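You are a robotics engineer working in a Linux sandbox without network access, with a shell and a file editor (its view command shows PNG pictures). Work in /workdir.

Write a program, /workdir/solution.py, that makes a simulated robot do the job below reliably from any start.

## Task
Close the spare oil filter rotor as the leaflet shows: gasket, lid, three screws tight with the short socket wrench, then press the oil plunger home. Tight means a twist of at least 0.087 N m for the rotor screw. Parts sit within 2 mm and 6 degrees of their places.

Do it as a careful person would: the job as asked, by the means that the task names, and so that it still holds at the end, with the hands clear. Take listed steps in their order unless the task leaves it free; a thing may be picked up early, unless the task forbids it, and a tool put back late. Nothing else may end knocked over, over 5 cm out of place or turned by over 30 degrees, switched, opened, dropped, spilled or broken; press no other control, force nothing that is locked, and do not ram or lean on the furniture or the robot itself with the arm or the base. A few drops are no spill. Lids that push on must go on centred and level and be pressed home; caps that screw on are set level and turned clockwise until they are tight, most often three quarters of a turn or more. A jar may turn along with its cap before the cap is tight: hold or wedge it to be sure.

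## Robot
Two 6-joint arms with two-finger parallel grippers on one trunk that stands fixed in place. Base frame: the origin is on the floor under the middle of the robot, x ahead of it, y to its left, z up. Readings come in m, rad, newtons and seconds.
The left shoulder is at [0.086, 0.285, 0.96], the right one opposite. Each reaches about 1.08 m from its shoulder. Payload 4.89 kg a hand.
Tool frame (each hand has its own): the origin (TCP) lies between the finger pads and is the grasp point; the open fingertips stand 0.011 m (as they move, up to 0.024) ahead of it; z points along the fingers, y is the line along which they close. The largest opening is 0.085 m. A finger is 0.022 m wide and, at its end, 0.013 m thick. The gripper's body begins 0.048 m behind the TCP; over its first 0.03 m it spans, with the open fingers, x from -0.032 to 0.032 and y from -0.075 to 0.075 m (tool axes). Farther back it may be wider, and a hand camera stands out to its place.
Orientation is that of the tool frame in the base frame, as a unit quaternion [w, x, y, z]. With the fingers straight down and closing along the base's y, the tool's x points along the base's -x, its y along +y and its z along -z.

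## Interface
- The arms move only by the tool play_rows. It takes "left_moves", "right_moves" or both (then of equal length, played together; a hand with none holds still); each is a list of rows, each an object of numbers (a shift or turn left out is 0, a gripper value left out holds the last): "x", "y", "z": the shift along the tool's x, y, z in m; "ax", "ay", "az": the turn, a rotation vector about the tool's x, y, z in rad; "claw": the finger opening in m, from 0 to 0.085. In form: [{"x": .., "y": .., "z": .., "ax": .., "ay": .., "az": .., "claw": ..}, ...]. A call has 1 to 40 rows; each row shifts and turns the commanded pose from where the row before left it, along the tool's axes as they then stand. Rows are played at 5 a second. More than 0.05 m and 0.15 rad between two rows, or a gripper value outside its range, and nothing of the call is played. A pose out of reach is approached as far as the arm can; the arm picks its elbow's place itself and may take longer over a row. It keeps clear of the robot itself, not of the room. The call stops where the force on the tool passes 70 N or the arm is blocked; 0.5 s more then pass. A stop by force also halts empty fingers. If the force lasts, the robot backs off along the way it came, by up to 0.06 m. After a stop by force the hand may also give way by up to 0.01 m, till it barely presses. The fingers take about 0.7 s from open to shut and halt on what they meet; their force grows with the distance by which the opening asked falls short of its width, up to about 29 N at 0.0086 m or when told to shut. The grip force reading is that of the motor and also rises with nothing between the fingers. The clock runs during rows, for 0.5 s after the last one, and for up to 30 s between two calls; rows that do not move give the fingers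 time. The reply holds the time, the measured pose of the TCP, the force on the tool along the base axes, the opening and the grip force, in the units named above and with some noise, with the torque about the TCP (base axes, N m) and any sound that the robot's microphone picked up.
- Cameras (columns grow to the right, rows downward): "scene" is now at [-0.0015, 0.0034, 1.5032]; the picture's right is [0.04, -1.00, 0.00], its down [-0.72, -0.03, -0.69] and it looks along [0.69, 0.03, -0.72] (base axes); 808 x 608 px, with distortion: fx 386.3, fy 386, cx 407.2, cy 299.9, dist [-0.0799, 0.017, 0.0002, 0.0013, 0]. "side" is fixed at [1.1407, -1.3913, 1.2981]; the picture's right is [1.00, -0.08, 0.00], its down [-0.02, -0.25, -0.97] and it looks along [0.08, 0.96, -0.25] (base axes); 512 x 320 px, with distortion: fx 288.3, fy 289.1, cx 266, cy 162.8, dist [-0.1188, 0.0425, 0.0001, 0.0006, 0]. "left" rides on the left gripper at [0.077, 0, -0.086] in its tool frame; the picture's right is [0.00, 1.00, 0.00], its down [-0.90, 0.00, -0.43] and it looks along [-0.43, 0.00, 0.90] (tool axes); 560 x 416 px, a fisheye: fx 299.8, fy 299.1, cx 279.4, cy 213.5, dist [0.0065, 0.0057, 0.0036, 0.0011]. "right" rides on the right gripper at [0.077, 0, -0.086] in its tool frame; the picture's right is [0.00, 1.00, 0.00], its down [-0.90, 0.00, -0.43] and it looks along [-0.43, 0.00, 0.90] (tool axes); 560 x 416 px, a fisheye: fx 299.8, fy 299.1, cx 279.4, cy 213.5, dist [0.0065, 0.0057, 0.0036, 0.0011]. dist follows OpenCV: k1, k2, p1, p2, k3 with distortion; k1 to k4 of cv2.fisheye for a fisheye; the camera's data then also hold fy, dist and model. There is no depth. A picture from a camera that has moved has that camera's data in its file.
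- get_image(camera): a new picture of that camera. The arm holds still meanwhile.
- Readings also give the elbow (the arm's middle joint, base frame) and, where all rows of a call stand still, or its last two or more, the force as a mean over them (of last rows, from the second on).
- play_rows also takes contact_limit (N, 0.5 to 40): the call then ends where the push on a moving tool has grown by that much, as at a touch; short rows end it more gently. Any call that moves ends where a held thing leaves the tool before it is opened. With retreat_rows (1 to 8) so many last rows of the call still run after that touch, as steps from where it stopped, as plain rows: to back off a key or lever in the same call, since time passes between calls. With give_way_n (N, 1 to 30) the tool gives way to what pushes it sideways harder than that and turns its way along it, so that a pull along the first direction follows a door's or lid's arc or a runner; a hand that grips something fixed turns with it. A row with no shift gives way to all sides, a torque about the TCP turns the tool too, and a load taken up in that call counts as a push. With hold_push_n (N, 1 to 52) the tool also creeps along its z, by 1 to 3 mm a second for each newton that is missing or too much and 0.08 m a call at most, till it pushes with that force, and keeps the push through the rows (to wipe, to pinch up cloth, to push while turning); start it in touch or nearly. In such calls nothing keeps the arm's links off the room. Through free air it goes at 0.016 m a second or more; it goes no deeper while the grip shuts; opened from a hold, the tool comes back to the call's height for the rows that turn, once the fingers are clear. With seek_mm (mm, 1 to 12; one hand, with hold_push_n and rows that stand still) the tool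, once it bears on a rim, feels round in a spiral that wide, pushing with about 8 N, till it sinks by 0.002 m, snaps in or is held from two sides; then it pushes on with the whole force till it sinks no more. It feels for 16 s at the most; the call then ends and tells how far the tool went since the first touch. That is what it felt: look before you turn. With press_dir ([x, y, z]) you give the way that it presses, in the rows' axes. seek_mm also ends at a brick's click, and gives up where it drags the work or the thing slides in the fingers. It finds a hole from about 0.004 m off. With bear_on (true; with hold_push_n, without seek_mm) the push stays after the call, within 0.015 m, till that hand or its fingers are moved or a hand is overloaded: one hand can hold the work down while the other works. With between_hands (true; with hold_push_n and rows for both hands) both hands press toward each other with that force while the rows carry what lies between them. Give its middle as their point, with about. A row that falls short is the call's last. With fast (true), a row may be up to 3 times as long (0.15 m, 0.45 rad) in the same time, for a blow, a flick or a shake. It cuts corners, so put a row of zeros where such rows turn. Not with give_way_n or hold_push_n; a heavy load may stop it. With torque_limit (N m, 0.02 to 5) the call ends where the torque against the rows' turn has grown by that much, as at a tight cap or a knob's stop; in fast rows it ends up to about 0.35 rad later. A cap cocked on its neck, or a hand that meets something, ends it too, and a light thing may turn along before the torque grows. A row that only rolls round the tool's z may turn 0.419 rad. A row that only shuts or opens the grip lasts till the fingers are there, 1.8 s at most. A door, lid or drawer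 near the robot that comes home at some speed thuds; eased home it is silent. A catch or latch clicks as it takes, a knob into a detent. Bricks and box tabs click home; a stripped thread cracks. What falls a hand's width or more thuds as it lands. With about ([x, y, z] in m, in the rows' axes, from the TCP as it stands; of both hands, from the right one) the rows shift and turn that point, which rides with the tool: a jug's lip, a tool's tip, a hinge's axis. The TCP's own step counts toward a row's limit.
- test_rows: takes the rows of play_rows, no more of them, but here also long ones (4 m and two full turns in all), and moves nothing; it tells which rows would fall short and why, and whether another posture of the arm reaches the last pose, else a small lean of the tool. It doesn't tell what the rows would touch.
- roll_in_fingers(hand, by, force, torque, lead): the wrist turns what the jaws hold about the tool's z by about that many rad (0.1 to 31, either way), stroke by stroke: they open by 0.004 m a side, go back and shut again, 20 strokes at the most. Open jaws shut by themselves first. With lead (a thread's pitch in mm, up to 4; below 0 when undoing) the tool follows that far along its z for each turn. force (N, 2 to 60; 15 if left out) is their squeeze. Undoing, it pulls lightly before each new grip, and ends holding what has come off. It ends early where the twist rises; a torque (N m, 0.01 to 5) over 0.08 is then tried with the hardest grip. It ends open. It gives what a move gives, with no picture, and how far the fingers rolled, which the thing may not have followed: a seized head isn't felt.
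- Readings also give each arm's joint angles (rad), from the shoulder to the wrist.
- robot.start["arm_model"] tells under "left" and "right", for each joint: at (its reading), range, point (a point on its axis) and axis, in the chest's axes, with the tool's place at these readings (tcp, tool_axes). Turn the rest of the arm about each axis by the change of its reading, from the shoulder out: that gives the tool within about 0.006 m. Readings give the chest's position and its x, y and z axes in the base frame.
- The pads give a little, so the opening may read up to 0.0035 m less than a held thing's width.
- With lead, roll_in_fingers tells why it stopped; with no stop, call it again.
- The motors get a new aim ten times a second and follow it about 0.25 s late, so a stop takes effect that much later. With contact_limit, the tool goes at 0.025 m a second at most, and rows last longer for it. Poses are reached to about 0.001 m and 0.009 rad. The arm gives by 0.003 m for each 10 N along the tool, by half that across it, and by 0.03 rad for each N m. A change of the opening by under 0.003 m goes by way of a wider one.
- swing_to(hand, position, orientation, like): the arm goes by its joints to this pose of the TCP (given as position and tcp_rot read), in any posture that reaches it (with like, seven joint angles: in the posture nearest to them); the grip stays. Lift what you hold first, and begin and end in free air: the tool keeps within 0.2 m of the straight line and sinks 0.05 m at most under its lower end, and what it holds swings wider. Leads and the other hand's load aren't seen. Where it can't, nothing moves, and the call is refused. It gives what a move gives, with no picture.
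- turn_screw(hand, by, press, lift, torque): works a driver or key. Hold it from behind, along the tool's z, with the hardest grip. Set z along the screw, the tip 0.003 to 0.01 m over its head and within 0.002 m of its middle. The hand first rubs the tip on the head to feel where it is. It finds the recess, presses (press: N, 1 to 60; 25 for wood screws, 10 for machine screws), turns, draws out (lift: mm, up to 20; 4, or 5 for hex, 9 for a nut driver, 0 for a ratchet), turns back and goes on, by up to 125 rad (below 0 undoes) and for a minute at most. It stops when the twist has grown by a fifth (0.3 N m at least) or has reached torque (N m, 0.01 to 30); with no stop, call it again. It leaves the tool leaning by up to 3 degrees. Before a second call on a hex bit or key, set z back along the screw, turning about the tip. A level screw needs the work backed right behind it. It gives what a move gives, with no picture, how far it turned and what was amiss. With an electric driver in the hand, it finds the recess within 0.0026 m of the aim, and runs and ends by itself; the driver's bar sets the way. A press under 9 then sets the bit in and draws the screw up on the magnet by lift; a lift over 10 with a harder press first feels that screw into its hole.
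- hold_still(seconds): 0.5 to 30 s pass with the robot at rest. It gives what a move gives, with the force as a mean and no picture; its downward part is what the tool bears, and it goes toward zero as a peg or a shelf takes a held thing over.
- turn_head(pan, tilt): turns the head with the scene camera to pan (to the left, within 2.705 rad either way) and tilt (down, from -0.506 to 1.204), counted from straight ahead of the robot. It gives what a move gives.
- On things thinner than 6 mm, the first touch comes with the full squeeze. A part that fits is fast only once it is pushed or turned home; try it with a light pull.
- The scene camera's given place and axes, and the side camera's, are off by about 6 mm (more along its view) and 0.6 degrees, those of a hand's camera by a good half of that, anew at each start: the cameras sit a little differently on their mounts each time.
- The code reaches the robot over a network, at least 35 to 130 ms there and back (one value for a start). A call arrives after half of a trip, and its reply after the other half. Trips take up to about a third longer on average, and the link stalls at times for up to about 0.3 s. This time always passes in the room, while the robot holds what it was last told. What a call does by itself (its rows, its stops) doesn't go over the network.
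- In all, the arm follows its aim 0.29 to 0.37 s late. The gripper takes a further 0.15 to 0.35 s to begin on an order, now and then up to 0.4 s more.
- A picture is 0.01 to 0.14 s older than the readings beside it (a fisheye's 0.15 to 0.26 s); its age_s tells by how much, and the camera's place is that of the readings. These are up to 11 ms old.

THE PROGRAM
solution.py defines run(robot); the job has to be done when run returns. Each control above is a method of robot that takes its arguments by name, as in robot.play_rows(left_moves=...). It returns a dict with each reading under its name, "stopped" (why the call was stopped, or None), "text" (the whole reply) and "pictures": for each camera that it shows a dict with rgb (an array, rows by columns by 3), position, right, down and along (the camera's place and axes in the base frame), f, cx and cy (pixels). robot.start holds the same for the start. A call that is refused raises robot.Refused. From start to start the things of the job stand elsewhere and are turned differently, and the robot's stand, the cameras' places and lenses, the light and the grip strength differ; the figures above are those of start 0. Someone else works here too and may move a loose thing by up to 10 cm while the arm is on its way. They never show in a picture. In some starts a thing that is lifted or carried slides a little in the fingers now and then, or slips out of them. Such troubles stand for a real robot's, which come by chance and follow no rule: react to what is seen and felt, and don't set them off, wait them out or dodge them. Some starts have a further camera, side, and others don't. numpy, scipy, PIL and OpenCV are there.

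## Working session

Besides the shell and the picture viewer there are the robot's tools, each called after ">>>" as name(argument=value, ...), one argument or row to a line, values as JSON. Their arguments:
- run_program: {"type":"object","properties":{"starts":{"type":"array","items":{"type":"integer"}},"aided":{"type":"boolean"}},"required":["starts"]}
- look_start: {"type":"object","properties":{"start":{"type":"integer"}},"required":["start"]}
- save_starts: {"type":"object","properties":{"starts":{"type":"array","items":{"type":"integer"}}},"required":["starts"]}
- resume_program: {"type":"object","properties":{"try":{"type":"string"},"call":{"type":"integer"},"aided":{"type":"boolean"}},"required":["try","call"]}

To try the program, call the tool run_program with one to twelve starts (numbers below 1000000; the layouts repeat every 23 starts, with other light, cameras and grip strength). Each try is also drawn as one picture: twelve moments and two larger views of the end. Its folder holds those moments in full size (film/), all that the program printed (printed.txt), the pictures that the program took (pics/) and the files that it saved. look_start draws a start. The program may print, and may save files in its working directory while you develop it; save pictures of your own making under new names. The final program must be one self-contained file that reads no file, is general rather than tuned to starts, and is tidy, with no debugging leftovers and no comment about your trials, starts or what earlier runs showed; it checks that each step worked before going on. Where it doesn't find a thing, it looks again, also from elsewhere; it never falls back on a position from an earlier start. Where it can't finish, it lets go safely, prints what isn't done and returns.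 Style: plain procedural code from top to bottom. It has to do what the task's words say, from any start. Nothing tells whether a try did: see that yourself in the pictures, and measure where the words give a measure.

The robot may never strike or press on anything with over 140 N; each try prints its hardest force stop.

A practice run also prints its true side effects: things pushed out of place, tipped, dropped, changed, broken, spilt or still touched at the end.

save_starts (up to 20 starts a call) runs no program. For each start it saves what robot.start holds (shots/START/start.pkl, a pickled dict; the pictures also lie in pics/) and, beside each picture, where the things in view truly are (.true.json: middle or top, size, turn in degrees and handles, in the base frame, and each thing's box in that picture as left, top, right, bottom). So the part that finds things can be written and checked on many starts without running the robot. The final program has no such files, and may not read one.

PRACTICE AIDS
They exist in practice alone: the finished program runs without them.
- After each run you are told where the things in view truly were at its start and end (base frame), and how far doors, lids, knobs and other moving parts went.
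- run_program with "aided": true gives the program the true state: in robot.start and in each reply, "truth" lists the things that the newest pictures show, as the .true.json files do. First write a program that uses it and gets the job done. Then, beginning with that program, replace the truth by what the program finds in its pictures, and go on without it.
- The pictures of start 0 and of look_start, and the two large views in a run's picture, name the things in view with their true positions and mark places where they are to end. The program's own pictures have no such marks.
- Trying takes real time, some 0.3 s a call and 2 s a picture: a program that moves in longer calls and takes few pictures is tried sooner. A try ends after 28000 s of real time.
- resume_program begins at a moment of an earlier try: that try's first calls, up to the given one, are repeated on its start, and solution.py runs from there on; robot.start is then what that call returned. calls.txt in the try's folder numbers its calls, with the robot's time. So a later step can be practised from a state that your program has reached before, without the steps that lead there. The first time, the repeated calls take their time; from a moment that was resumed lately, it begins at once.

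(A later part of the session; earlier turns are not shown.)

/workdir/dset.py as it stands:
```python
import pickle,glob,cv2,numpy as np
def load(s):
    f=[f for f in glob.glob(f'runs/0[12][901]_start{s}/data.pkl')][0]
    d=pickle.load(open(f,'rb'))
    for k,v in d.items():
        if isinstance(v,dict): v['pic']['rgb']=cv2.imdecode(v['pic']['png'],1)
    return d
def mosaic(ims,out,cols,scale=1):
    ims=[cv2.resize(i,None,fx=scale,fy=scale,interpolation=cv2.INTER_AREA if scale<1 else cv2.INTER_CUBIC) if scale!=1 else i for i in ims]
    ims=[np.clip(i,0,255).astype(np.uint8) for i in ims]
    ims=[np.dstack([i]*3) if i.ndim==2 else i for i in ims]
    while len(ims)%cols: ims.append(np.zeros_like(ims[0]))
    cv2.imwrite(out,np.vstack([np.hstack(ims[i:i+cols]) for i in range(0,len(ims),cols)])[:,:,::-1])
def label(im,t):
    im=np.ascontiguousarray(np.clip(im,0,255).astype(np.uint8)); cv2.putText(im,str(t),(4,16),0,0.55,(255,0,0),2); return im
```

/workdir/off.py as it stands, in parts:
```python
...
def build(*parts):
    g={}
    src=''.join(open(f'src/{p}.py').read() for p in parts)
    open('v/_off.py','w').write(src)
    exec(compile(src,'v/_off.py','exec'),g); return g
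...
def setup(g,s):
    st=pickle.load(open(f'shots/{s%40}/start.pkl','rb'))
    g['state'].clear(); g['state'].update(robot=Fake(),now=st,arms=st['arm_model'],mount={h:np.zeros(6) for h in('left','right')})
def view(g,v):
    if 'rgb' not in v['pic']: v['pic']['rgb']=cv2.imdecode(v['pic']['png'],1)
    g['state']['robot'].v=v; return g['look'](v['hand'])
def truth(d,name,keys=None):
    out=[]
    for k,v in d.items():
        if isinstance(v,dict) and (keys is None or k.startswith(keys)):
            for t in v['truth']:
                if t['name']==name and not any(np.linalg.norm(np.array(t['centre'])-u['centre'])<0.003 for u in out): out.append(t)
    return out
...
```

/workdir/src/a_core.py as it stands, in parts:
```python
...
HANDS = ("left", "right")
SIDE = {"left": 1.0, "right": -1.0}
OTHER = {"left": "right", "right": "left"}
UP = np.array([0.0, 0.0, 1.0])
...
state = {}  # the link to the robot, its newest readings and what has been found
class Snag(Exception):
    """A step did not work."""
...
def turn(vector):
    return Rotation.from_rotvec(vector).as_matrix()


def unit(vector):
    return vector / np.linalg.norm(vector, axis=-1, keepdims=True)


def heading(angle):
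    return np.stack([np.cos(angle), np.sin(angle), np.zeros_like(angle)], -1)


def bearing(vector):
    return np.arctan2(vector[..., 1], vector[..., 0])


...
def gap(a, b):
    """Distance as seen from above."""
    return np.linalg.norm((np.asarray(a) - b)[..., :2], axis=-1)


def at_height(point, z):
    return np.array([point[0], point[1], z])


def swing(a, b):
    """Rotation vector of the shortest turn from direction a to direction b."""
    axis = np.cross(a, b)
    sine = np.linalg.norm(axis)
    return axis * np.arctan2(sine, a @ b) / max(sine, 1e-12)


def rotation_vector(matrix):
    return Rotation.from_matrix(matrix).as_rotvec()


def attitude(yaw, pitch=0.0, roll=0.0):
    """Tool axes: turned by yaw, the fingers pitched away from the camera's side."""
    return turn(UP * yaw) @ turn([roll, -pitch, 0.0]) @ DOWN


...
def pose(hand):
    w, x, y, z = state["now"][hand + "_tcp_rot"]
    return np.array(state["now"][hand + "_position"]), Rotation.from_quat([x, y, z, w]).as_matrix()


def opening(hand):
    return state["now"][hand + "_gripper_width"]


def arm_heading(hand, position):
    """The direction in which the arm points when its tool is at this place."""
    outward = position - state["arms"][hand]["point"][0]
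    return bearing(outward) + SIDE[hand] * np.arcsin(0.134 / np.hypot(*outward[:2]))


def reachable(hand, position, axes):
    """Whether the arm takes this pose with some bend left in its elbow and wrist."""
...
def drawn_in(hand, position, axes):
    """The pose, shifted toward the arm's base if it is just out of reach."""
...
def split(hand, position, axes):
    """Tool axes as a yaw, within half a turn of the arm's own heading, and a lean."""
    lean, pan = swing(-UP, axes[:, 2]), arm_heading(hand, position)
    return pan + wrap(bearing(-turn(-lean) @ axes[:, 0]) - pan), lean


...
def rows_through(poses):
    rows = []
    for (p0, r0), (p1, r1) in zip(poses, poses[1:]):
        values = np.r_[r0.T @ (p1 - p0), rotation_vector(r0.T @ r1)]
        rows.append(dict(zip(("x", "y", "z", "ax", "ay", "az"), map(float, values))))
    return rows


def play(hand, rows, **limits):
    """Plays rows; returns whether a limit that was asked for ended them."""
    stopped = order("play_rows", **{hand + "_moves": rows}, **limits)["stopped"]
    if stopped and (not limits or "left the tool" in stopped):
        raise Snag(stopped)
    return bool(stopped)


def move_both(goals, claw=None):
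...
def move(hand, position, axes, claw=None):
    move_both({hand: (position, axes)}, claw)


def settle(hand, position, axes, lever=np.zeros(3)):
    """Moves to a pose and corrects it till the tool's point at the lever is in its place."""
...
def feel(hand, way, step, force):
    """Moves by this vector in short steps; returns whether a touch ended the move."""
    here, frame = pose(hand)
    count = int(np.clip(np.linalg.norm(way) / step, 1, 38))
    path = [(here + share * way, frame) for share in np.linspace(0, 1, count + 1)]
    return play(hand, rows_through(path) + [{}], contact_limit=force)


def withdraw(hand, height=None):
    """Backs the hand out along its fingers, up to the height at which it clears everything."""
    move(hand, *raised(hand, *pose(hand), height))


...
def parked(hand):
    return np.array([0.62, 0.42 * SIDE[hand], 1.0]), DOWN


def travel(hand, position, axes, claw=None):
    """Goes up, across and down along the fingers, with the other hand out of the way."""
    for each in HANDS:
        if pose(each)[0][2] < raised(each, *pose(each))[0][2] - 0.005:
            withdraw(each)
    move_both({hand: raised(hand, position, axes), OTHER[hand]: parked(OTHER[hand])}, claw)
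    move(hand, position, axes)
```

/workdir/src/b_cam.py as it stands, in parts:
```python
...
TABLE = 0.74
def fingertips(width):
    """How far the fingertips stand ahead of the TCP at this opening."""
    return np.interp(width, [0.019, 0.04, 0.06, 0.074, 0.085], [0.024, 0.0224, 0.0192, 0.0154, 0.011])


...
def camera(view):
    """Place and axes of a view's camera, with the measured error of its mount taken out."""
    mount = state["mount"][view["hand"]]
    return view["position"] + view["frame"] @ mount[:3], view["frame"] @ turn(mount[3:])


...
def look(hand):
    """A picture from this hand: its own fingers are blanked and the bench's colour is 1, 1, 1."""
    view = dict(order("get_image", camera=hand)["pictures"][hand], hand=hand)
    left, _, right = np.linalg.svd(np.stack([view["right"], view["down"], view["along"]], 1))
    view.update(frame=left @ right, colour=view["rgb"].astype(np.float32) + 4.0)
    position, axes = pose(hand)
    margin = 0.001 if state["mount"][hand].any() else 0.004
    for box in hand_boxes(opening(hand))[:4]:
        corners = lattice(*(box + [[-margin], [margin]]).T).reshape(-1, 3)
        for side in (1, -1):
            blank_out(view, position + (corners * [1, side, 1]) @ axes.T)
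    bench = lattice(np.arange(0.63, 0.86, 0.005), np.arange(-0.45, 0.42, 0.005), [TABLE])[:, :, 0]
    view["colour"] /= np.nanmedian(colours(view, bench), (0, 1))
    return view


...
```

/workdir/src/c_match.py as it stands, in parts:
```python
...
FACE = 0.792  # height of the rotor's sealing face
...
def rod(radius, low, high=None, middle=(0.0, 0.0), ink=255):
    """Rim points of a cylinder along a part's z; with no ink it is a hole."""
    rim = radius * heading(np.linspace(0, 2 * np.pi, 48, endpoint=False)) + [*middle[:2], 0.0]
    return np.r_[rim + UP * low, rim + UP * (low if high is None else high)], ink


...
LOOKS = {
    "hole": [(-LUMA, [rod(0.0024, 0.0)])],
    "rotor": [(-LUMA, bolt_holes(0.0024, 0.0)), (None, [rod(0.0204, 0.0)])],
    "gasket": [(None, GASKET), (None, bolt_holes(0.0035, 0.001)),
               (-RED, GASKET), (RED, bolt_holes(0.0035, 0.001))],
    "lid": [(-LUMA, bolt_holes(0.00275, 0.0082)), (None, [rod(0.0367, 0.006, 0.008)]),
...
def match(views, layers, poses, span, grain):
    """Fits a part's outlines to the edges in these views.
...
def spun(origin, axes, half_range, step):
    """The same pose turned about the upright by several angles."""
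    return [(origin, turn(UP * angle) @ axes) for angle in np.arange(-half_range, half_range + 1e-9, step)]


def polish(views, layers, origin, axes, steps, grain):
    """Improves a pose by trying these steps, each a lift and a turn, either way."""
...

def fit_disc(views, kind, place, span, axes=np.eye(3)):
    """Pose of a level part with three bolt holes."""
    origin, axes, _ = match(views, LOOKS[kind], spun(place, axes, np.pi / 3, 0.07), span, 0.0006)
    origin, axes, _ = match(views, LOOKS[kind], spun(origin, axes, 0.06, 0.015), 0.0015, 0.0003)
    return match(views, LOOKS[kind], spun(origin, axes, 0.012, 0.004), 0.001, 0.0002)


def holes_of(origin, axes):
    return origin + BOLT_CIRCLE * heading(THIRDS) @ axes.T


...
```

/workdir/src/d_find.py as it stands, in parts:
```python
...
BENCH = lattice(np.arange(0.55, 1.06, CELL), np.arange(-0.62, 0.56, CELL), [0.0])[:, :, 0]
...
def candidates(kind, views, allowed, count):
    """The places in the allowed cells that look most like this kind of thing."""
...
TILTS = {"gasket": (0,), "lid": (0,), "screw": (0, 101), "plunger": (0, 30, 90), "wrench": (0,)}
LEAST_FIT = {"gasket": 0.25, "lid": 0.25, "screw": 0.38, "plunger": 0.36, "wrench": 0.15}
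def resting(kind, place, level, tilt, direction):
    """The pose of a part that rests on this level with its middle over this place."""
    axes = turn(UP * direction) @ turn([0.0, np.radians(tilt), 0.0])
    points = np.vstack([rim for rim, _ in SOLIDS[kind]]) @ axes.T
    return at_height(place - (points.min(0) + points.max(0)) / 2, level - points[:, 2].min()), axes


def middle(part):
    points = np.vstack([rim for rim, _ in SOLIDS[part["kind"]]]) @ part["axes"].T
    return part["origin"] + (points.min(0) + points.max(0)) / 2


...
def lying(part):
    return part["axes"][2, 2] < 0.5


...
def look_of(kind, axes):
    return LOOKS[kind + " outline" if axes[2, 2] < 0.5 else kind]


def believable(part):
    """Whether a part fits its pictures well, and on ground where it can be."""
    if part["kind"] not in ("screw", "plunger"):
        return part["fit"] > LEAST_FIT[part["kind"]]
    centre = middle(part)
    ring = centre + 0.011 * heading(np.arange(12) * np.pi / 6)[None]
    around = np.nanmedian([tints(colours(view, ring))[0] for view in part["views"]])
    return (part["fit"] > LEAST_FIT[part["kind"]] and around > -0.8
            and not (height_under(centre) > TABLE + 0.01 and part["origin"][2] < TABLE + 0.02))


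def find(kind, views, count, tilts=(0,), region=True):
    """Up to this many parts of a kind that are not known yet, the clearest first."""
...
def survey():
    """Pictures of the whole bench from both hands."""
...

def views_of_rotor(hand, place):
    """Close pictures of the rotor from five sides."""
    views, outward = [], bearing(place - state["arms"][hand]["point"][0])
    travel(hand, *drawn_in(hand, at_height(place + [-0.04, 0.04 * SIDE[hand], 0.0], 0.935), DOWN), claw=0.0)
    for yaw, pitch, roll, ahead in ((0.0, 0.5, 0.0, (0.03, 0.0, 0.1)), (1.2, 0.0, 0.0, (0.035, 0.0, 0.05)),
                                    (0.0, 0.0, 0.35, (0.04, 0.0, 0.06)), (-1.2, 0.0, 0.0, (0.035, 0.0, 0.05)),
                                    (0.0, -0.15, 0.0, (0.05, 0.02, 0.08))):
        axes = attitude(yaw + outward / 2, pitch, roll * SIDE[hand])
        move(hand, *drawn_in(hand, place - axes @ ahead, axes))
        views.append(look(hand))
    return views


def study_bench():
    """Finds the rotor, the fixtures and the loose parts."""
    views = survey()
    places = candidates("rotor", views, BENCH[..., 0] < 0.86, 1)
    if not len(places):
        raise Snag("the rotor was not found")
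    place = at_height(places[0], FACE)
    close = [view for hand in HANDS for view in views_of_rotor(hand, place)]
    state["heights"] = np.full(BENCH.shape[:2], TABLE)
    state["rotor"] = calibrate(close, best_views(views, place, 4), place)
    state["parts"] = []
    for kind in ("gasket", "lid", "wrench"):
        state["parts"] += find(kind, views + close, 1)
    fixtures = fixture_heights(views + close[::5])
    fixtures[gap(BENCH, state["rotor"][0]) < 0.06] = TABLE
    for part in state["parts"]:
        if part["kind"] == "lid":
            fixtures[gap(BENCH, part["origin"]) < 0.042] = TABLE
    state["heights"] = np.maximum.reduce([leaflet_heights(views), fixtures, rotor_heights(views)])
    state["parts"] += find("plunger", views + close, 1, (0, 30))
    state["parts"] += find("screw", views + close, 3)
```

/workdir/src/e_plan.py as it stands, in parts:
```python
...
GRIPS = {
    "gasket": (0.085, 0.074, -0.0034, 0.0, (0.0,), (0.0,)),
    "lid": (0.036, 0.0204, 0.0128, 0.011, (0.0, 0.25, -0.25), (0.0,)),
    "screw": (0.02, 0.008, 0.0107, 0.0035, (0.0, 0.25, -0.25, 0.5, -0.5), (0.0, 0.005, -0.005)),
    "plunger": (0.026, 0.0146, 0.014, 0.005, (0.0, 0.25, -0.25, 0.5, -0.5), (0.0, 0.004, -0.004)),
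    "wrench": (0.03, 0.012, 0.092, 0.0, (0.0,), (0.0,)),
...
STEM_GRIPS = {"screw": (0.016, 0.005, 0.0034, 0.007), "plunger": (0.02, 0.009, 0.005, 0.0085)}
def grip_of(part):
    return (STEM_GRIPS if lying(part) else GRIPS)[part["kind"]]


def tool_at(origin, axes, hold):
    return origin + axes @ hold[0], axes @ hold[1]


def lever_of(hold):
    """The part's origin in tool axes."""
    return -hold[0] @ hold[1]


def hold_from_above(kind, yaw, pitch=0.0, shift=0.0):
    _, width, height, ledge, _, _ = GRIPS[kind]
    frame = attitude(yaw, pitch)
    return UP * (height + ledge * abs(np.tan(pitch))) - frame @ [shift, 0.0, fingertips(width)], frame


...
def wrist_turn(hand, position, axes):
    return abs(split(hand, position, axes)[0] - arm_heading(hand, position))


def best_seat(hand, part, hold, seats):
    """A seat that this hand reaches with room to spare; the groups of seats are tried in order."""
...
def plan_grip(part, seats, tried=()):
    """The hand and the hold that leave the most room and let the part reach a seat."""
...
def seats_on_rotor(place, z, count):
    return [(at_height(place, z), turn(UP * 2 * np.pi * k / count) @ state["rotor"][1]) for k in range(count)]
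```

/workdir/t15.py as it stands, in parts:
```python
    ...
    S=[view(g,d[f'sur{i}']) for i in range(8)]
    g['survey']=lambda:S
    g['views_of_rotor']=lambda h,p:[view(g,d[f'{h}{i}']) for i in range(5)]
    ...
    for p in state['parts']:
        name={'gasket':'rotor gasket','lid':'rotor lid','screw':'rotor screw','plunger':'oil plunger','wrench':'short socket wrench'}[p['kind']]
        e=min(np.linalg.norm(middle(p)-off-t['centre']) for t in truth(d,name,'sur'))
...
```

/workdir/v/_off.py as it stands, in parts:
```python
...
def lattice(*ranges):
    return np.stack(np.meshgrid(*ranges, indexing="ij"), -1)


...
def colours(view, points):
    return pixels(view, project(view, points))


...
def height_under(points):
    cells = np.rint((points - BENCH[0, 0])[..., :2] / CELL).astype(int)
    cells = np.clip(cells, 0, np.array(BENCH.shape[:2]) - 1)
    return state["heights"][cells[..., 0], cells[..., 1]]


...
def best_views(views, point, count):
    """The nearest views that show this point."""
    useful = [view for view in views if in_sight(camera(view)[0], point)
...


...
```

```bash
cd /workdir; python3 - <<'EOF'
p='src/d_find.py'; s=open(p).read()
s=s.replace('''def views_of_rotor(''','''def views_around(place):
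    """Pictures of a place from three sides, taken from above everything."""
    hand = min(HANDS, key=lambda hand: gap(place, state["arms"][hand]["point"][0]))
    views = []
    for yaw in (1.4, 0.0, -1.4):
        axes = attitude(arm_heading(hand, place) + yaw)
        travel(hand, *drawn_in(hand, at_height(place - 0.035 * axes[:, 0], 0.935), axes), claw=0.0)
        views.append(look(hand))
    return views


def views_of_rotor(''')
s=s.replace('''    for kind in ("gasket", "lid", "wrench"):
        state["parts"] += find(kind, views + close, 1)
''','''    for kind in ("gasket", "lid"):
        state["parts"] += find(kind, views + close, 1)
    state["parts"] += find_wrench(views)
''')
s=s.replace('''def study_bench():''','''def find_wrench(views):
    """The wrench stands too high to show well in a survey, so each likely block gets a closer look."""
    for place in candidates("wrench", views, True, 3):
        found = find("wrench", views_around(place), 1, region=gap(BENCH, place) < 0.04)
        if found:
            return found
    return []


def search(kind, near=None):
    """Looks for a part that is not known, first round a likely place and then everywhere."""
    found = []
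    if near is not None:
        found = find(kind, views_around(near), 1, TILTS[kind], gap(BENCH, near) < 0.14)
    for _ in range(2):
        if not found:
            views = survey()
            found = find_wrench(views) if kind == "wrench" else find(kind, views, 1, TILTS[kind])
    if not found:
        raise Snag(f"no {kind} was found")
    note("search", kind, found[0]["origin"], found[0]["axes"][:, 2], found[0]["fit"])  #D
    state["parts"] += found
    return found[0]


def study_bench():''')
open(p,'w').write(s)
EOF
cat > src/f_steps.py <<'EOF'


# ---------------------------------------------------------------- picking up

def forget(part):
    state["parts"] = [other for other in state["parts"] if other is not part]
    state["last seen"][part["kind"]] = middle(part)


def loose(kind):
    """The known parts of a kind that are not fitted yet; looks for one if there is none."""
    parts = [part for part in state["parts"] if part["kind"] == kind and not part.get("fitted")]
    return parts or [search(kind, state["last seen"].get(kind))]


def still_there(part, view):
    """Checks a part's place in a close picture and makes it more exact."""
    kind, origin, axes = part["kind"], part["origin"], part["axes"]
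    layers = LOOKS["wrench hub"] if kind == "wrench" else look_of(kind, axes)
    seen, _, fit = match([view], layers, [(origin, axes)], 0.005, 0.0003)
    note("still_there", kind, (seen - origin)[:2] * 1e3, round(fit, 2), quiet=True)  #D
    if fit < 0.6 * LEAST_FIT[kind] or gap(seen, origin) > 0.0045:
        return False
    views = [view] + part["views"][:2]
    spins = [(0.0, (0.0, 0.0, 0.04 if lying(part) else 0.005))]
    if kind == "wrench" or kind in STEM_GRIPS and not lying(part):
        spins = []
    part["origin"], part["axes"], _ = polish(views, layers, origin, axes, spins, 0.0002 if gap(seen, origin) < 0.0015 else 0.0003)
    return True


def shut(hand, width):
    """Grips a thing of this width; the gasket is only pinched."""
    play(hand, [{"claw": 0.069 if width > 0.07 else 0.0}])
    return -0.003 < opening(hand) - width < 0.0018


def take(hand, part, hold):
    """Notes that a hand has shut on a part at about the planned hold."""
    planned, (position, frame) = tool_at(part["origin"], part["axes"], hold), pose(hand)
    part["hold"] = hold[0] + hold[1] @ ((position - planned[0]) @ frame * [1, 0, 1]), hold[1]
    part["taken from"] = part["origin"], part["axes"]
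    state["held"][hand] = part


def pose_in(hand):
    """The pose of the part that a hand holds."""
    (position, frame), hold = pose(hand), state["held"][hand]["hold"]
    return position + frame @ lever_of(hold), frame @ hold[1].T


def note_pose(hand, origin, axes):
    position, frame = pose(hand)
    state["held"][hand]["hold"] = (position - origin) @ axes, axes.T @ frame


def let_go(hand):
    """Opens the fingers; the part is taken to stay where it is."""
    part = state["held"][hand]
    claw = grip_of(dict(part, axes=part["taken from"][1]))[0]
    part["origin"], part["axes"] = pose_in(hand)
    play(hand, [{"claw": claw}])
    return state["held"].pop(hand)


def pick_up(kind, seats):
    """Takes a part of this kind so that it can go to one of the seats; returns the hand."""
    tried = []
    for _ in range(8):
        plans = [(*plan_grip(part, seats, tried), part) for part in loose(kind)]
        _, hand, hold, part = max(plans, key=lambda plan: plan[0])
        if hand is None:
            raise Snag(f"the {kind} is out of reach")
        wide, width = grip_of(part)[:2]
        position, axes = tool_at(part["origin"], part["axes"], hold)
        travel(hand, position - 0.03 * axes[:, 2], axes, claw=wide)
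        if not still_there(part, look(hand)):
            note("moved", kind)  #D
            forget(part)
            search(kind, middle(part))
            continue
        position, axes = tool_at(part["origin"], part["axes"], hold)
        check(part, "before")  #D
        move(hand, position - 0.024 * axes[:, 2], axes)
        if feel(hand, position - 0.001 * axes[:, 2] - pose(hand)[0], 0.002, 4.0):
            note("blocked", kind, (pose(hand)[0] - position) * 1e3)  #D
            tried.append(axes[:, 1])
            continue
        settle(hand, position, axes)
        if not shut(hand, width):
            note("missed", kind, opening(hand))  #D
            play(hand, [{"claw": wide}])
            forget(part)
            search(kind, middle(part))
            continue
        take(hand, part, hold)
        withdraw(hand)
        return hand_over(hand) if lying(part) else hand
    raise Snag(f"the {kind} could not be picked up")


def hand_over(giver):
    """Stands up a part that was picked up lying: the other hand takes it by its head."""
    taker, part = OTHER[giver], state["held"][giver]
    head, under = (unit(np.array([0.0, -SIDE[giver], way])) for way in (1.0, -1.0))
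    origin, axes = np.array([0.62, 0.0, 1.0]), np.stack([under, np.cross(head, under), head], 1)
    hold = max((hold_from_above(part["kind"], yaw) for yaw in (np.pi / 2, -np.pi / 2)),
               key=lambda hold: -(axes @ hold[1])[0, 0])
    wide, width = GRIPS[part["kind"]][:2]
    position, frame = tool_at(origin, axes, hold)
    move_both({giver: tool_at(origin, axes, part["hold"]), taker: (position + 0.07 * head, frame)}, claw=wide)
    origin, axes = pose_in(giver)
    position, frame = tool_at(origin, axes, hold)
    move(taker, position + 0.015 * head, frame)
    snapshot(taker, "handover")  #D
    settle(taker, position, frame)
    if not shut(taker, width):
        note("handover missed", opening(taker))  #D
        play(taker, [{"claw": wide}])
        move(taker, position + 0.07 * head, frame)
        raise Snag(f"the {part['kind']} was not passed on")
    let_go(giver)
    taken_from = part["taken from"]
    take(taker, part, hold)
    part["taken from"] = resting(part["kind"], taken_from[0], TABLE, 0, 0.0)
    move_both({hand: (pose(hand)[0] - 0.06 * pose(hand)[1][:, 2], pose(hand)[1]) for hand in HANDS})
    note("handed over", opening(taker))  #D
    return taker


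def carry(hand, seats, height):
    """Brings the held part to this height over the best of the seats; returns that seat."""
    part = state["held"][hand]
    seat = best_seat(hand, part, part["hold"], seats)
    if seat is None:
        raise Snag(f"the {part['kind']} cannot be brought to its place")
    travel(hand, *tool_at(seat[0] + height * UP, seat[1], part["hold"]))
    if opening(hand) < GRIPS[part["kind"]][1] - 0.004:
        raise Snag(f"the {part['kind']} has left the fingers")
    return seat


def aim(hand, origin, axes):
    """Brings the held part exactly to this pose."""
    hold = state["held"][hand]["hold"]
    settle(hand, *tool_at(origin, axes, hold), lever_of(hold))


def lower(hand, height, force=3.0):
    """Lowers the held part till it touches or its foot is at this height; returns the foot's height."""
    feel(hand, UP * (height - pose_in(hand)[0][2]), 0.001, force)
    return pose_in(hand)[0][2]


def back_off(hand, distance=0.035):
    position, axes = pose(hand)
    move(hand, position - distance * axes[:, 2], axes)


# ---------------------------------------------------------------- gasket and lid

def measure_disc_in(hand):
    """Measures how the gasket or the lid really sits in the fingers."""
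    kind, views = state["held"][hand]["kind"], [look(hand)]
    origin, axes = pose_in(hand)
    before = origin, axes  #D
    level = fit_disc(views, kind, origin, 0.008, axes, 0.3)
    closing = pose(hand)[1][:, 1]
    steps = [(0.001, (0.0, 0.0, 0.0)), (0.0, 0.02 * closing), (0.0, (0.0, 0.0, 0.005))]
    free = polish(views, LOOKS[kind], *level[:2], steps, 0.0003)
    origin, axes, fit = free if free[2] > 1.06 * level[2] else level
    for tag, f in (("level", level), ("free", free)):  #D
        note("in hand", kind, tag, (f[0] - before[0]) * 1e3, np.degrees(rotation_vector(f[1] @ before[1].T)), round(f[2], 3), quiet=True)  #D
    if fit < LEAST_FIT[kind]:
        raise Snag(f"the {kind} is not seen in the fingers")
    note_pose(hand, origin, axes)
    check(dict(kind=kind, origin=origin, axes=axes), "in hand")  #D


def measure_disc_on_rotor(hand, part, seat):
    """How far a laid gasket or lid is off its seat, at its worst bolt hole."""
    back_off(hand)
    part["views"] = [look(hand)]
    part["origin"], part["axes"], part["fit"] = fit_disc(part["views"], part["kind"], seat[0], 0.006, seat[1], 0.3)
    off = gap(holes_of(part["origin"], part["axes"]), holes_of(*seat)).max()
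    note("laid", part["kind"], (part["origin"] - seat[0])[:2] * 1e3, round(np.degrees(rotation_vector(part["axes"] @ seat[1].T)[2]), 2), round(part["fit"], 2), round(off * 1e3, 1))  #D
    check(part, "laid")  #D
    return off if part["fit"] > LEAST_FIT[part["kind"]] else np.inf


def fit_gasket():
    seats = [seats_on_rotor(state["rotor"][0], FACE + 0.0065, 3)]
    hand = pick_up("gasket", seats)
    seat = carry(hand, seats, 0.02)
    measure_disc_in(hand)
    aim(hand, seat[0] + 0.004 * UP, seat[1])
    aim(hand, *seat)
    part = let_go(hand)
    measure_disc_on_rotor(hand, part, (state["rotor"][0], seat[1]))
    part["fitted"] = True


def fit_lid():
    seats = [seats_on_rotor(state["rotor"][0], FACE - 0.004, 3)]
    hand = pick_up("lid", seats)
    seat = carry(hand, seats, 0.025)
    measure_disc_in(hand)
    aim(hand, seat[0] + 0.008 * UP, seat[1])
    note("lid down", lower(hand, seat[0][2] - 0.003, 4.0))  #D
    part = let_go(hand)
    measure_disc_on_rotor(hand, part, seat)
    part["fitted"] = True


# ---------------------------------------------------------------- screws and plunger

def insert(hand, seat, mouth, force):
    """Feels the held part into a hole whose mouth is at this height."""
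    along = unit(at_height(pose(hand)[1][:, 0], 0.0))
    across = np.cross(UP, along)
    for ahead, aside in ((0, 0), (1, 0), (-1, 0), (0, 1), (0, -1), (2, 0), (-2, 0), (3, 0), (-3, 0)):
        aim(hand, at_height(seat[0] + 0.001 * (ahead * along + aside * across), mouth + 0.003), seat[1])
        reached = lower(hand, seat[0][2] - 0.002, force)
        note("insert", ahead, aside, (pose_in(hand)[0] - seat[0]) * 1e3, quiet=reached < mouth - 0.003)  #D
        if reached < mouth - 0.003:
            return
        feel(hand, 0.003 * UP, 0.003, 20.0)
    raise Snag("the hole was not found")


def fit_screw():
    taken = [part["origin"] for part in state["parts"] if part["kind"] == "screw" and part.get("fitted")]
    holes = [hole for hole in holes_of(*state["rotor"]) if all(gap(hole, other) > 0.01 for other in taken)]
    seats = [seats_on_rotor(hole, FACE, 24) for hole in sorted(holes, key=lambda hole: -hole[0])]
    hand = pick_up("screw", seats)
    seat = carry(hand, seats, 0.02)
    snapshot(hand, "screw in hand")  #D
    insert(hand, seat, FACE + 0.004, 3.0)
    part = let_go(hand)
    back_off(hand)
    part.update(origin=seat[0], axes=seat[1], fitted=True)
    snapshot(hand, "screw set"); check(part, "set")  #D


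def fit_plunger():
    seats = [seats_on_rotor(state["rotor"][0], FACE + 0.01, 24)]
    hand = pick_up("plunger", seats)
    seat = carry(hand, seats, 0.025)
    snapshot(hand, "plunger in hand")  #D
    insert(hand, seat, FACE + 0.02, 8.0)
    part = let_go(hand)
    back_off(hand)
    top = seat[0] + 0.022 * UP
    axes = attitude(arm_heading(hand, top))
    move(hand, *drawn_in(hand, top + (fingertips(0.0) + 0.015) * UP, axes), claw=0.0)
    feel(hand, -0.02 * UP, 0.002, 4.0)
    play(hand, [{}] * 8, hold_push_n=20)
    note("plunger pressed", (pose(hand)[0][2] - fingertips(0.0) - top[2]) * 1e3)  #D
    back_off(hand)
    part.update(origin=seat[0], axes=seat[1], fitted=True)
    snapshot(hand, "plunger set"); check(part, "set")  #D
EOF
cat > src/g_wrench.py <<'EOF'


# ---------------------------------------------------------------- the wrench

STROKE = np.radians(300)  # five flats of the screw's head
TIGHT = 0.22  # N m; well above the 0.087 asked for, as the reading is noisy


def spin_of(hand, yaw):
    """The held wrench's upright axes when the tool has this yaw."""
    return turn(UP * (yaw - bearing(-state["held"][hand]["hold"][1][:, 0])))


def measure_wrench_in(hand):
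    """The other hand's camera watches the wrench turn and so finds its axis in the fingers."""
    observer, part = OTHER[hand], state["held"][hand]
    spot, frame = np.array([0.7, 0.02 * SIDE[hand], 0.86]), attitude(0.0, 0.0, 0.5 * SIDE[hand])
    post = spot + [0.0, 0.184 * SIDE[observer], 0.154] - frame @ [0.077, 0.0, -0.086], frame
    stations = ((0.01, [rod(0.0068, 0.0, 0.02)]), (0.06, [rod(0.004, 0.035, 0.085)]))
    equations, offsets = [], []
    for yaw in np.array([-3, -1, 1, 3]) * np.pi / 4:
        axes = spin_of(hand, arm_heading(hand, spot) + yaw)
        move_both({hand: tool_at(spot, axes, part["hold"]), observer: post}, claw=0.0)
        view, (origin, axes) = look(observer), pose_in(hand)
        across = unit(np.cross(UP, origin - camera(view)[0]))
        seen = [match([view], [(None, shape)], [(origin, axes)], 0.01, 0.0003) for _, shape in stations]
        equations.append([*(across @ axes)[:2], 1.0])
        offsets.append([across @ (found - origin) for found, _, _ in seen])
        note("wrench view", np.array(offsets[-1]) * 1e3, np.round([s[2] for s in seen], 2), quiet=True)  #D
    solution = np.linalg.lstsq(np.array(equations), np.array(offsets), rcond=None)[0]
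    low, high = (np.r_[shift, height] for shift, (height, _) in zip(solution[:2].T, stations))
    note("wrench", (solution.T * 1e3).round(1), "res", np.abs(np.array(equations) @ solution - offsets).max(0) * 1e3)  #D
    direction = unit(high - low)
    note_pose(hand, origin + axes @ (low - direction * low[2]), axes @ turn(swing(UP, direction)))
    check(dict(kind="wrench", origin=pose_in(hand)[0], axes=pose_in(hand)[1]), "in hand")  #D


def twist(hand):
    """The torque with which the work resists a clockwise turn."""
    readings = [order("hold_still", seconds=0.5)[hand + "_wrist_torque"] for _ in range(3)]
    return -float(np.mean(readings, 0) @ pose_in(hand)[1][:, 2]) * -1


def spin(hand, angle, **limits):
    """Turns the held wrench clockwise about its own axis while pressing it on the screw."""
    (origin, axes), hold = pose_in(hand), state["held"][hand]["hold"]
    turns = np.linspace(0.0, -angle, int(abs(angle) / 0.14) + 2)
    rows = rows_through([tool_at(origin, axes @ turn(UP * each), hold) for each in turns])
    return play(hand, rows + [{}], hold_push_n=6, **limits)


def stance(hand, tip):
    """The wrench's axes at the start of a stroke; it leans only if the arm would not reach."""
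    inward = unit(at_height(state["arms"][hand]["point"][0] - tip, 0.0))
    for lean in np.arange(0.0, 0.16, 0.008):
        axes = turn(lean * np.cross(UP, inward)) @ spin_of(hand, arm_heading(hand, tip) + STROKE / 2)
        if all(reachable(hand, *tool_at(tip + 0.008 * UP, axes @ turn(-UP * STROKE * share),
                                        state["held"][hand]["hold"])) for share in (0.0, 0.5, 1.0)):
            return axes
    raise Snag("a screw is out of the wrench's reach")


def wind_back(hand, axes):
    """Lifts the socket off the screw and rolls the wrist back to the start of a stroke."""
    position, frame = pose(hand)
    angle = split(hand, position, axes @ state["held"][hand]["hold"][1])[0] - split(hand, position, frame)[0]
    count = int(abs(angle) / 0.41) + 1
    play(hand, [{"z": -0.0045}] * 2 + [{}] + [{"az": float(-angle / count)}] * count + [{}])


def tighten(hand, screw):
    """Runs one screw down stroke by stroke; returns whether it got tight."""
    tip = screw["origin"] + 0.0157 * UP
    axes = stance(hand, tip)
    travel(hand, *drawn_in(hand, *tool_at(tip + 0.02 * UP, axes, state["held"][hand]["hold"])))
    aim(hand, tip + 0.008 * UP, axes)
    height = lower(hand, tip[2] - 0.01)
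    for stroke in range(12):
        play(hand, [{}] * 4, hold_push_n=6)
        z0, idle = pose_in(hand)[0][2], twist(hand) if stroke == 0 else idle
        stopped = spin(hand, STROKE, torque_limit=0.15)
        note("stroke", stroke, (pose_in(hand)[0] - tip) * 1e3, round((z0 - tip[2]) * 1e3, 1), np.array(state["now"][hand + "_wrist_torque"]), stopped, quiet=True)  #D
        tight = False
        if stopped:
            for _ in range(8):
                torque = twist(hand) - idle
                note("torque", round(torque, 3), round(idle, 3), state["now"][hand + "_joint angles"][6], quiet=True)  #D
                tight = torque > TIGHT
                if tight or wrist_turn(hand, *pose(hand)) > 2.75 and SIDE[hand] * state["now"][hand + "_joint angles"][6] < 0:
                    break
                spin(hand, 0.14)
            for _ in range(12):
                if twist(hand) - idle < 0.05:
                    break
                spin(hand, -0.07)
        height = pose_in(hand)[0][2]
        if tight:
            note("tight", stroke, round(torque, 2), round((height - tip[2]) * 1e3, 1))  #D
            back_off(hand, 0.02)
            return True
        wind_back(hand, axes)
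        aim(hand, at_height(tip, height + 0.008), axes)
    back_off(hand, 0.02)
    return False


def put_wrench_back(hand):
    part = state["held"][hand]
    origin, axes = part["taken from"]
    travel(hand, *tool_at(origin + 0.065 * UP, axes, part["hold"]))
    for radius, angle in [(0.0, 0.0)] + [(0.0012 * ring, k * np.pi / 3 / ring) for ring in (1, 2) for k in range(6 * ring)]:
        aim(hand, origin + radius * heading(np.array(angle)) + 0.055 * UP, axes)
        feel(hand, -0.063 * UP, 0.002, 5.0)
        note("wrench back", radius, (pose_in(hand)[0] - origin) * 1e3)  #D
        if pose_in(hand)[0][2] < origin[2] + 0.01:
            let_go(hand)
            withdraw(hand)
            snapshot(hand, "wrench back"); check(part, "back")  #D
            return
    raise Snag("the wrench did not go back into its block")


def tighten_screws():
    hand = pick_up("wrench", [])
    measure_wrench_in(hand)
    for screw in state["parts"]:
        if screw["kind"] == "screw" and screw.get("fitted") and not screw.get("tight"):
            screw["tight"] = tighten(hand, screw)
    put_wrench_back(hand)
EOF
cat > src/h_run.py <<'EOF'


# ---------------------------------------------------------------- the job

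def recover():
    """Leaves both hands empty and high after a step has gone wrong."""
    for hand, part in list(state["held"].items()):
        order("hold_still", seconds=0.5)
        if opening(hand) > grip_of(dict(part, axes=part["taken from"][1]))[1] - 0.004:
            origin, axes = part["taken from"]
            travel(hand, *tool_at(origin + 0.02 * UP, axes, part["hold"]))
            lower(hand, origin[2] - 0.002)
        let_go(hand)
        forget(part)
    for hand in HANDS:
        withdraw(hand)


def run(robot):
    state.update(robot=robot, now=dict(robot.start), arms=robot.start["arm_model"], held={},
                 mount={hand: np.zeros(6) for hand in HANDS})
    state["last seen"] = {}
    steps = [study_bench, fit_gasket, fit_lid, fit_screw, fit_screw, fit_screw, tighten_screws, fit_plunger]
    for step in steps:
        for attempt in range(3):
            try:
                step()
                note("done", step.__name__, quiet=True)  #D
                break
            except (Snag, robot.Refused) as snag:
                note("SNAG", step.__name__, str(snag))  #D
                recover()
        else:
            print("not done:", step.__name__)
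            break
    move_both({hand: parked(hand) for hand in HANDS})
EOF
cat > src/x_debug.py <<'EOF'


# ---------------------------------------------------------------- development aids
import pickle, time, traceback
np.set_printoptions(precision=4, suppress=True, linewidth=250)
DBG = dict(calls=0, n=0, t0=time.time(), truth=[], pics=[])
NAMES = {'gasket': 'rotor gasket', 'lid': 'rotor lid', 'screw': 'rotor screw', 'plunger': 'oil plunger', 'wrench': 'short socket wrench'}
def fmt(x):
    if isinstance(x, np.ndarray): return str(np.round(x, 4 if np.abs(x).max(initial=0) < 1.2 and x.shape == (3,) and x[2] > 0.7 and x[0] > 0.5 else 2).tolist()).replace(' ', '')
    return str(round(float(x), 4)) if isinstance(x, (float, np.floating)) else str(x)
def note(*a, quiet=False):
    line = f"[c{DBG['calls']} p{DBG['n']}] " + ' '.join(map(fmt, a))
    open('log.txt', 'a').write(f"{state['now'].get('clock', 0):.0f}s/{time.time() - DBG['t0']:.0f} " + line + '\n')
    if not quiet and VERBOSE: print(line)
VERBOSE = False
_order = order
def order(control, **arguments):
    DBG['calls'] += 1
    reply = _order(control, **arguments)
    if reply.get('stopped'): note('stopped', reply['stopped'][:110], quiet=True)
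    if 'sound' in reply['text'] or 'heard' in reply['text']: note('sound', [l for l in reply['text'].split('\n') if 'sound' in l or 'heard' in l], quiet=True)
    if control == 'get_image':
        h = arguments['camera']; pic = dict(reply['pictures'][h]); pic['png'] = cv2.imencode('.png', pic.pop('rgb'))[1]
        DBG['truth'] = reply.get('truth') or []; DBG['n'] += 1
        held = {k: dict(kind=v['kind'], hold=v['hold']) for k, v in state['held'].items()}
        with open('pics.pkl', 'ab') as f:
            pickle.dump(dict(pic=pic, hand=h, pose=pose(h), opening=opening(h), truth=DBG['truth'], poses={k: pose(k) for k in HANDS}, held=held, call=DBG['calls']), f)
    return reply
def snapshot(hand, tag):
    order('get_image', camera=hand); note('snapshot', tag, quiet=True)
    if hand in state['held']: check(dict(kind=state['held'][hand]['kind'], origin=pose_in(hand)[0], axes=pose_in(hand)[1]), 'held')
def check(part, tag):
    T = [t for t in DBG['truth'] if t['name'] == NAMES[part['kind']]]
    if not T: return note('check', part['kind'], tag, 'no truth', quiet=True)
    c = middle(part); t = min(T, key=lambda t: np.linalg.norm(c - t['centre']))
    note('check', part['kind'], tag, 'truth-est', (t['centre'] - c) * 1e3, 'tilt', t['tilt'], 'yaw', t['yaw'], round(np.degrees(bearing(part['axes'][:, 0])), 1), np.array(t['centre']), quiet=True)
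def dump(tag):
    keep = {k: v for k, v in state.items() if k not in ('robot', 'now')}
    keep = pickle.loads(pickle.dumps(keep))
    for p in keep.get('parts', []) + list(keep['held'].values()):
        p['views'] = [{k: (v.astype(np.float16) if k == 'colour' else v) for k, v in w.items() if k != 'rgb'} for w in p.get('views', [])[:2]] if not p.get('fitted') and tag == 'study_bench' else []
    pickle.dump(keep, open(f'state_{tag}.pkl', 'wb'))
_study = study_bench
def study_bench():
    _study(); dump('study_bench')
    note('rotor', state['rotor'][0], np.degrees(bearing(state['rotor'][1][:, 0])), [(p['kind'][0], round(p['fit'], 2)) for p in state['parts']])
_run = run
def run(robot):
    try: _run(robot)
    except Exception: note('CRASH', traceback.format_exc()); print(traceback.format_exc()[-400:])
    note('end'); print(sum('SNAG' in l for l in open('log.txt')), 'snags')
EOF
cat > build.sh <<'EOF'
#!/bin/bash
# build.sh dev|final [extra files]
cd /workdir; F="src/a_core.py src/b_cam.py src/c_match.py src/d_find.py src/e_plan.py src/f_steps.py src/g_wrench.py src/h_run.py"
if [ "$1" = final ]; then cat $F | grep -v '#D$' > solution.py; else shift; cat $F src/x_debug.py "$@" > solution.py; fi
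python3 -m py_compile solution.py && wc -l solution.py
EOF
chmod +x build.sh
python3 - <<'EOF'
p='/workdir/src/c_match.py'; s=open(p).read()
s=s.replace('''def fit_disc(views, kind, place, span, axes=np.eye(3)):''','''def fit_disc(views, kind, place, span, axes=np.eye(3), half_range=np.pi / 3):''').replace("spun(place, axes, np.pi / 3, 0.07), span, 0.0006)\n    origin, axes, _ = match(views, LOOKS[kind], spun(origin","spun(place, axes, half_range, 0.07), span, 0.0006)\n    origin, axes, _ = match(views, LOOKS[kind], spun(origin")
open(p,'w').write(s)
p='/workdir/src/f_steps.py'; s=open(p).read()
s=s.replace('''    note("lid down", lower(hand, seat[0][2] - 0.003, 4.0))  #D
''','''    height = lower(hand, seat[0][2] - 0.003, 4.0)
    note("lid down", (pose_in(hand)[0] - seat[0]) * 1e3)  #D
''')
open(p,'w').write(s)
p='/workdir/src/g_wrench.py'; s=open(p).read()
s=s.replace("return -float(np.mean(readings, 0) @ pose_in(hand)[1][:, 2]) * -1","return float(np.mean(readings, 0) @ pose_in(hand)[1][:, 2])")
open(p,'w').write(s)
EOF
./build.sh dev; grep -h "^turn\|tight\|more" runs/017_start0/printed.txt runs/016_start0/printed.txt | tail -12 | cut -c1-200
sed -i "s/g\['survey'\]=lambda:S/g['survey']=lambda:S; g['views_around']=lambda p:[view(g,d[f'wr{i}']) for i in range(3)]/" t15.py
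export OMP_NUM_THREADS=1; (python3 -W ignore t15.py 0 > v/o0.txt 2>&1 & sleep 2; python3 -W ignore t15.py 1 > v/o1.txt 2>&1; wait); cat v/o0.txt v/o1.txt
```

```text
1370 solution.py
turn t 259.4 [0.721, 0.0458, 0.922] [0.002, -0.263, 0.965, 0.0] F [0.4, 0.8, -0.7] T [0.01, -0.04, -0.02] w 0.012 28.4 ['stopped in row 3 (right hand): the torque grew by the amount asked; the command
0 23 g0.41/0.7 l0.69/0.6 w0.28/1.0 p0.65/0.7 s0.60/0.3 s0.58/0.4 s0.56/0.5 [0.00 0.47] [0.00 0.28]
2 21 g0.38/0.4 l0.60/0.5 w0.30/0.1 p0.67/0.5 s0.63/0.5 s0.59/0.3 s0.52/0.7 [0.00 0.43] [0.00 0.24]
4 20 g0.42/0.3 l0.67/0.6 w0.31/0.9 p0.72/0.1 s0.68/0.6 s0.60/0.4 s0.59/0.6 [0.00 0.50] [0.00 0.22]
6 20 g0.36/1.2 l0.66/0.7 w0.33/0.6 p0.50/0.6 s0.62/0.5 s0.57/0.6 s0.55/0.8 [0.00 0.50] [0.00 0.25]
8 20 g0.45/0.4 l0.76/0.4 w0.26/0.4 p0.61/1.0 s0.69/0.4 s0.68/0.9 s0.62/0.4 [0.00 0.43] [0.00 0.29]
10 20 g0.47/0.3 l0.64/0.4 w0.30/1.2 p0.67/0.8 s0.56/0.6 s0.52/0.5 s0.47/1.1 [0.00 0.42] [0.00 0.23]
12 20 g0.41/0.3 l0.60/1.4 w0.31/0.6 p0.62/0.1 s0.64/63.7 s0.59/0.2 s0.56/0.8 [0.53 0.53] [0.00 0.25]
14 22 g0.43/0.3 l0.57/0.9 w0.30/0.3 p0.66/0.2 s0.63/0.5 s0.62/0.3 s0.53/0.5 [0.00 0.43] [0.00 0.21]
16 21 g0.45/0.5 l0.64/1.2 w0.30/0.9 p0.62/0.1 s0.61/1.4 s0.45/0.5 s0.39/0.7 [0.00 0.44] [0.00 0.25]
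18 21 g0.45/0.8 l0.60/0.3 w0.32/0.7 p0.53/0.8 s0.62/0.2 s0.62/0.5 s0.61/0.5 [0.00 0.48] [0.00 0.29]
20 23 g0.35/0.5 l0.61/0.4 w0.25/0.4 p0.61/0.8 s0.63/0.7 s0.55/0.8 s0.53/0.5 [0.39 0.43] [0.00 0.24]
22 20 g0.43/0.3 l0.61/0.3 w0.31/0.5 p0.70/0.5 s0.64/0.4 s0.60/0.6 s0.50/0.2 [0.00 0.49] [0.00 0.23]
1 23 g0.45/0.3 l0.76/0.4 w0.28/0.1 p0.59/0.5 s0.62/0.5 s0.61/0.2 s0.59/0.6 [0.00 0.48] [0.00 0.27]
3 20 g0.41/0.5 l0.68/0.6 w0.33/1.0 p0.53/0.5 s0.57/0.6 s0.53/0.2 s0.52/0.6 [0.00 0.51] [0.00 0.22]
5 21 g0.42/0.5 l0.61/0.5 w0.27/1.2 p0.61/0.5 s0.59/0.3 s0.59/0.3 s0.54/0.4 [0.00 0.42] [0.00 0.21]
7 19 g0.41/0.7 l0.57/0.6 w0.29/0.4 p0.65/0.7 s0.60/0.5 s0.57/0.3 s0.55/0.7 [0.00 0.43] [0.00 0.28]
9 20 g0.45/0.5 l0.78/0.3 w0.28/0.9 p0.65/0.8 s0.63/0.4 s0.60/0.8 s0.58/0.7 [0.00 0.41] [0.00 0.28]
11 20 g0.42/0.5 l0.57/1.6 w0.29/0.4 p0.61/0.8 s0.61/0.2 s0.57/0.6 s0.57/0.5 [0.00 0.47] [0.00 0.23]
13 19 g0.47/0.5 l0.84/0.7 w0.30/0.2 p0.72/0.3 s0.63/0.8 s0.61/0.4 s0.58/0.3 [0.00 0.38] [0.00 0.24]
15 22 g0.43/0.5 l0.71/0.8 w0.33/0.5 p0.74/0.6 s0.64/0.7 s0.62/0.6 s0.58/0.4 [0.00 0.43] [0.00 0.27]
17 23 g0.49/0.3 l0.65/0.3 w0.28/0.9 p0.64/0.1 s0.64/0.6 s0.61/0.4 s0.60/0.6 [0.00 0.46] [0.00 0.27]
19 21 g0.40/0.4 l0.56/0.8 w0.29/0.9 p0.57/0.6 s0.61/0.3 s0.57/0.8 s0.52/0.8 [0.38 0.45] [0.00 0.25]
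21 23 g0.42/0.5 l0.60/0.3 w0.33/0.7 p0.70/0.1 s0.64/0.5 s0.56/0.7 s0.47/0.5 [0.00 0.49] [0.00 0.26]
```

```bash
cd /workdir; cat > t17.py <<'EOF'
from off import *
np.set_printoptions(precision=3,suppress=True,linewidth=200)
g=build('a_core','b_cam','c_match','d_find','e_plan'); 
LOG=[]
g['note']=lambda *a,**k: LOG.append(a)
globals().update({k:v for k,v in g.items() if not k.startswith('__')})
ST={**pickle.load(open('v/study0.pkl','rb')),**pickle.load(open('v/study1.pkl','rb'))}
for s in range(23):
    setup(g,s); state.update(ST[s],held={}); t=time.time(); out=[s]; o=state['rotor'][0]
    def go(part,seats):
        LOG.clear(); m,h,hold=plan_grip(part,seats)
        if h is None: out.append(part['kind'][0]+'-NONE'); return
        R=part['axes']@hold[1]; lev=lever_of(hold)
        seat=best_seat(h,part,hold,seats) if seats else None
        out.append(f"{part['kind'][0]}{h[0].upper()}{LOG[-1][4]:.0f}"+(f"p{np.degrees(np.arcsin(-R[2,0])):.0f}" if abs(R[2,0])>0.05 else '')+(f"y{np.degrees(bearing(-R[:,0])):.0f}" if part['kind']=='gasket' else ''))
        if seat: part.update(origin=seat[0],axes=seat[1],fitted=True)
    P=lambda k:[p for p in state['parts'] if p['kind']==k]
    go(P('gasket')[0],[seats_on_rotor(o,FACE+0.0065,3)]); P('gasket')[0]['origin']=o
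    go(P('lid')[0],[seats_on_rotor(o,FACE-0.004,3)])
    for p in P('screw'):
        taken=[q['origin'] for q in P('screw') if q.get('fitted')]
        holes=[h for h in holes_of(*state['rotor']) if all(gap(h,q)>0.01 for q in taken)]
        go(p,[seats_on_rotor(h,FACE,24) for h in sorted(holes,key=lambda h:-h[0])])
    go(P('wrench')[0],[]); go(P('plunger')[0],[seats_on_rotor(o,FACE+0.01,24)])
    print(*out,round(time.time()-t,1))
s=12; d=dset.load(s); print([p['origin'] for p in pickle.load(open('v/study0.pkl','rb'))[12]['parts']],[t['centre'] for t in truth(d,'rotor screw')])
EOF
OMP_NUM_THREADS=1 python3 -W ignore t17.py
```

```text
0 gL10y-80 lL36 sL29 sL27 sR4p14 wR36 pR11 6.6
1 gL22y-81 lL37 sL37 sR34 sL12 wR36 pR14 4.8
2 gL15y-79 lL75 sL18 sR4p14 sL13 wR36 pR13 7.7
3 gL3y-95 lL54 sR16 sR14 s-NONE wR36 pR12 7.8
4 gL9y-81 lL26 sL25 sR34 sR14 wR40 pL13 6.9
5 gL3y70 lL48 sL16 sR28 sR13 wR42 pR18 6.9
6 gL4y-79 lL39 sR12 sL15 sL13 wR42 pR4 7.3
7 gL7y-79 lL42 sR34 sR7 sL15 wR36 pR79 5.8
8 gL17y-64 lL62 sR23 sL94 sR50 wR36 pR14 5.4
9 gL16y-64 lL25 sR20 sL6p14 sL15 wR36 pR12 6.9
10 gL3y-80 lL59 sL14 sL14 sR7 wR42 pL15 8.3
11 gL14y-64 lL51 sR14 sL24 sL14 wR42 pR16 6.8
12 gL13y25 lL48 sR-3 sL14 sR11 wR36 pL16 7.5
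13 gL18y-79 lL37 sL20 sL13 sL36 wR32 pR14p14 6.1
14 gL18y-64 lL86 sL12 sR16 sL12 wR42 pR9 7.2
15 gL3y-94 lL28 sR10 sR12 sR16 wR36 pR39 6.8
16 gL3y69 lL41 sR12 sL12 sL16 wR36 pL10p-14 7.4
17 gL3y71 lL23 sR22 sR12 sR15 wR42 pR14 8.1
18 gL14y-66 lL46 sR8p14 sR13 sL10 wR36 pL31 6.8
19 gL7y-80 lL58 sR9 sR13 sL30 wR42 pL20 6.7
20 gL1y-65 lL32 sR45 sR8p14 sR13 wR42 pR14 7.7
21 gL16y-79 lL46 sR12 sR14 sR14p29 wR42 pL13p14 8.0
22 gL11y-64 lL48 sR38 sR10 sR17 wR36 pR22 5.9
[array([0.724, 0.23 , 0.752]), array([0.84, 0.28, 0.74]), array([ 0.849, -0.13 ,  0.744]), array([0.887, 0.01 , 0.74 ]), array([ 0.719, -0.157,  0.748]), array([ 0.847, -0.021,  0.74 ]), array([ 0.763, -0.112,  0.74 ])] [[0.764, -0.111, 0.748], [0.847, -0.02, 0.748], [0.673, 0.118, 0.748]]
```

```bash
cd /workdir; cat > t18.py <<'EOF'
from off import *
np.set_printoptions(precision=3,suppress=True,linewidth=200)
g=build('a_core','b_cam','c_match','d_find','e_plan'); g['note']=lambda *a,**k:0
globals().update({k:v for k,v in g.items() if not k.startswith('__')})
ST={**pickle.load(open('v/study0.pkl','rb')),**pickle.load(open('v/study1.pkl','rb'))}
A=[];B=[]
for s,c in ((0,None),(12,None),(20,None),(12,[0.719,-0.157,0]),(3,'s')):
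    d=dset.load(s); setup(g,s); state.update(ST[s],held={})
    if c=='s': c=state['parts'][-1]['origin']; print([p['origin'] for p in state['parts']],state['rotor'][0])
    c=at_height(state['parts'][0]['origin'] if c is None else c,0.752)
    V=[view(g,d[f'sur{i}']) for i in range(8)]; v=best_views(V,c+0.01*UP,1)[0]
    G=c+lattice(np.arange(0.08,-0.08,-0.000625),np.arange(0.08,-0.08,-0.000625),[0.0])[:,:,0]
    A.append(label(np.nan_to_num(colours(v,G))*120,s)); h=height_under(G)
    B.append(cv2.applyColorMap(np.uint8(np.clip((h-TABLE)/0.04,0,1)*255),cv2.COLORMAP_JET)[:,:,::-1])
mosaic(A+B,'v/a.png',5)
EOF
python3 -W ignore t18.py
```

```text
[array([0.675, 0.13 , 0.752]), array([0.8  , 0.118, 0.74 ]), array([ 0.799, -0.229,  0.744]), array([ 0.651, -0.025,  0.74 ]), array([ 0.746, -0.147,  0.74 ]), array([ 0.731, -0.109,  0.74 ]), array([ 0.865, -0.196,  0.74 ])] [ 0.735 -0.029  0.792]
```

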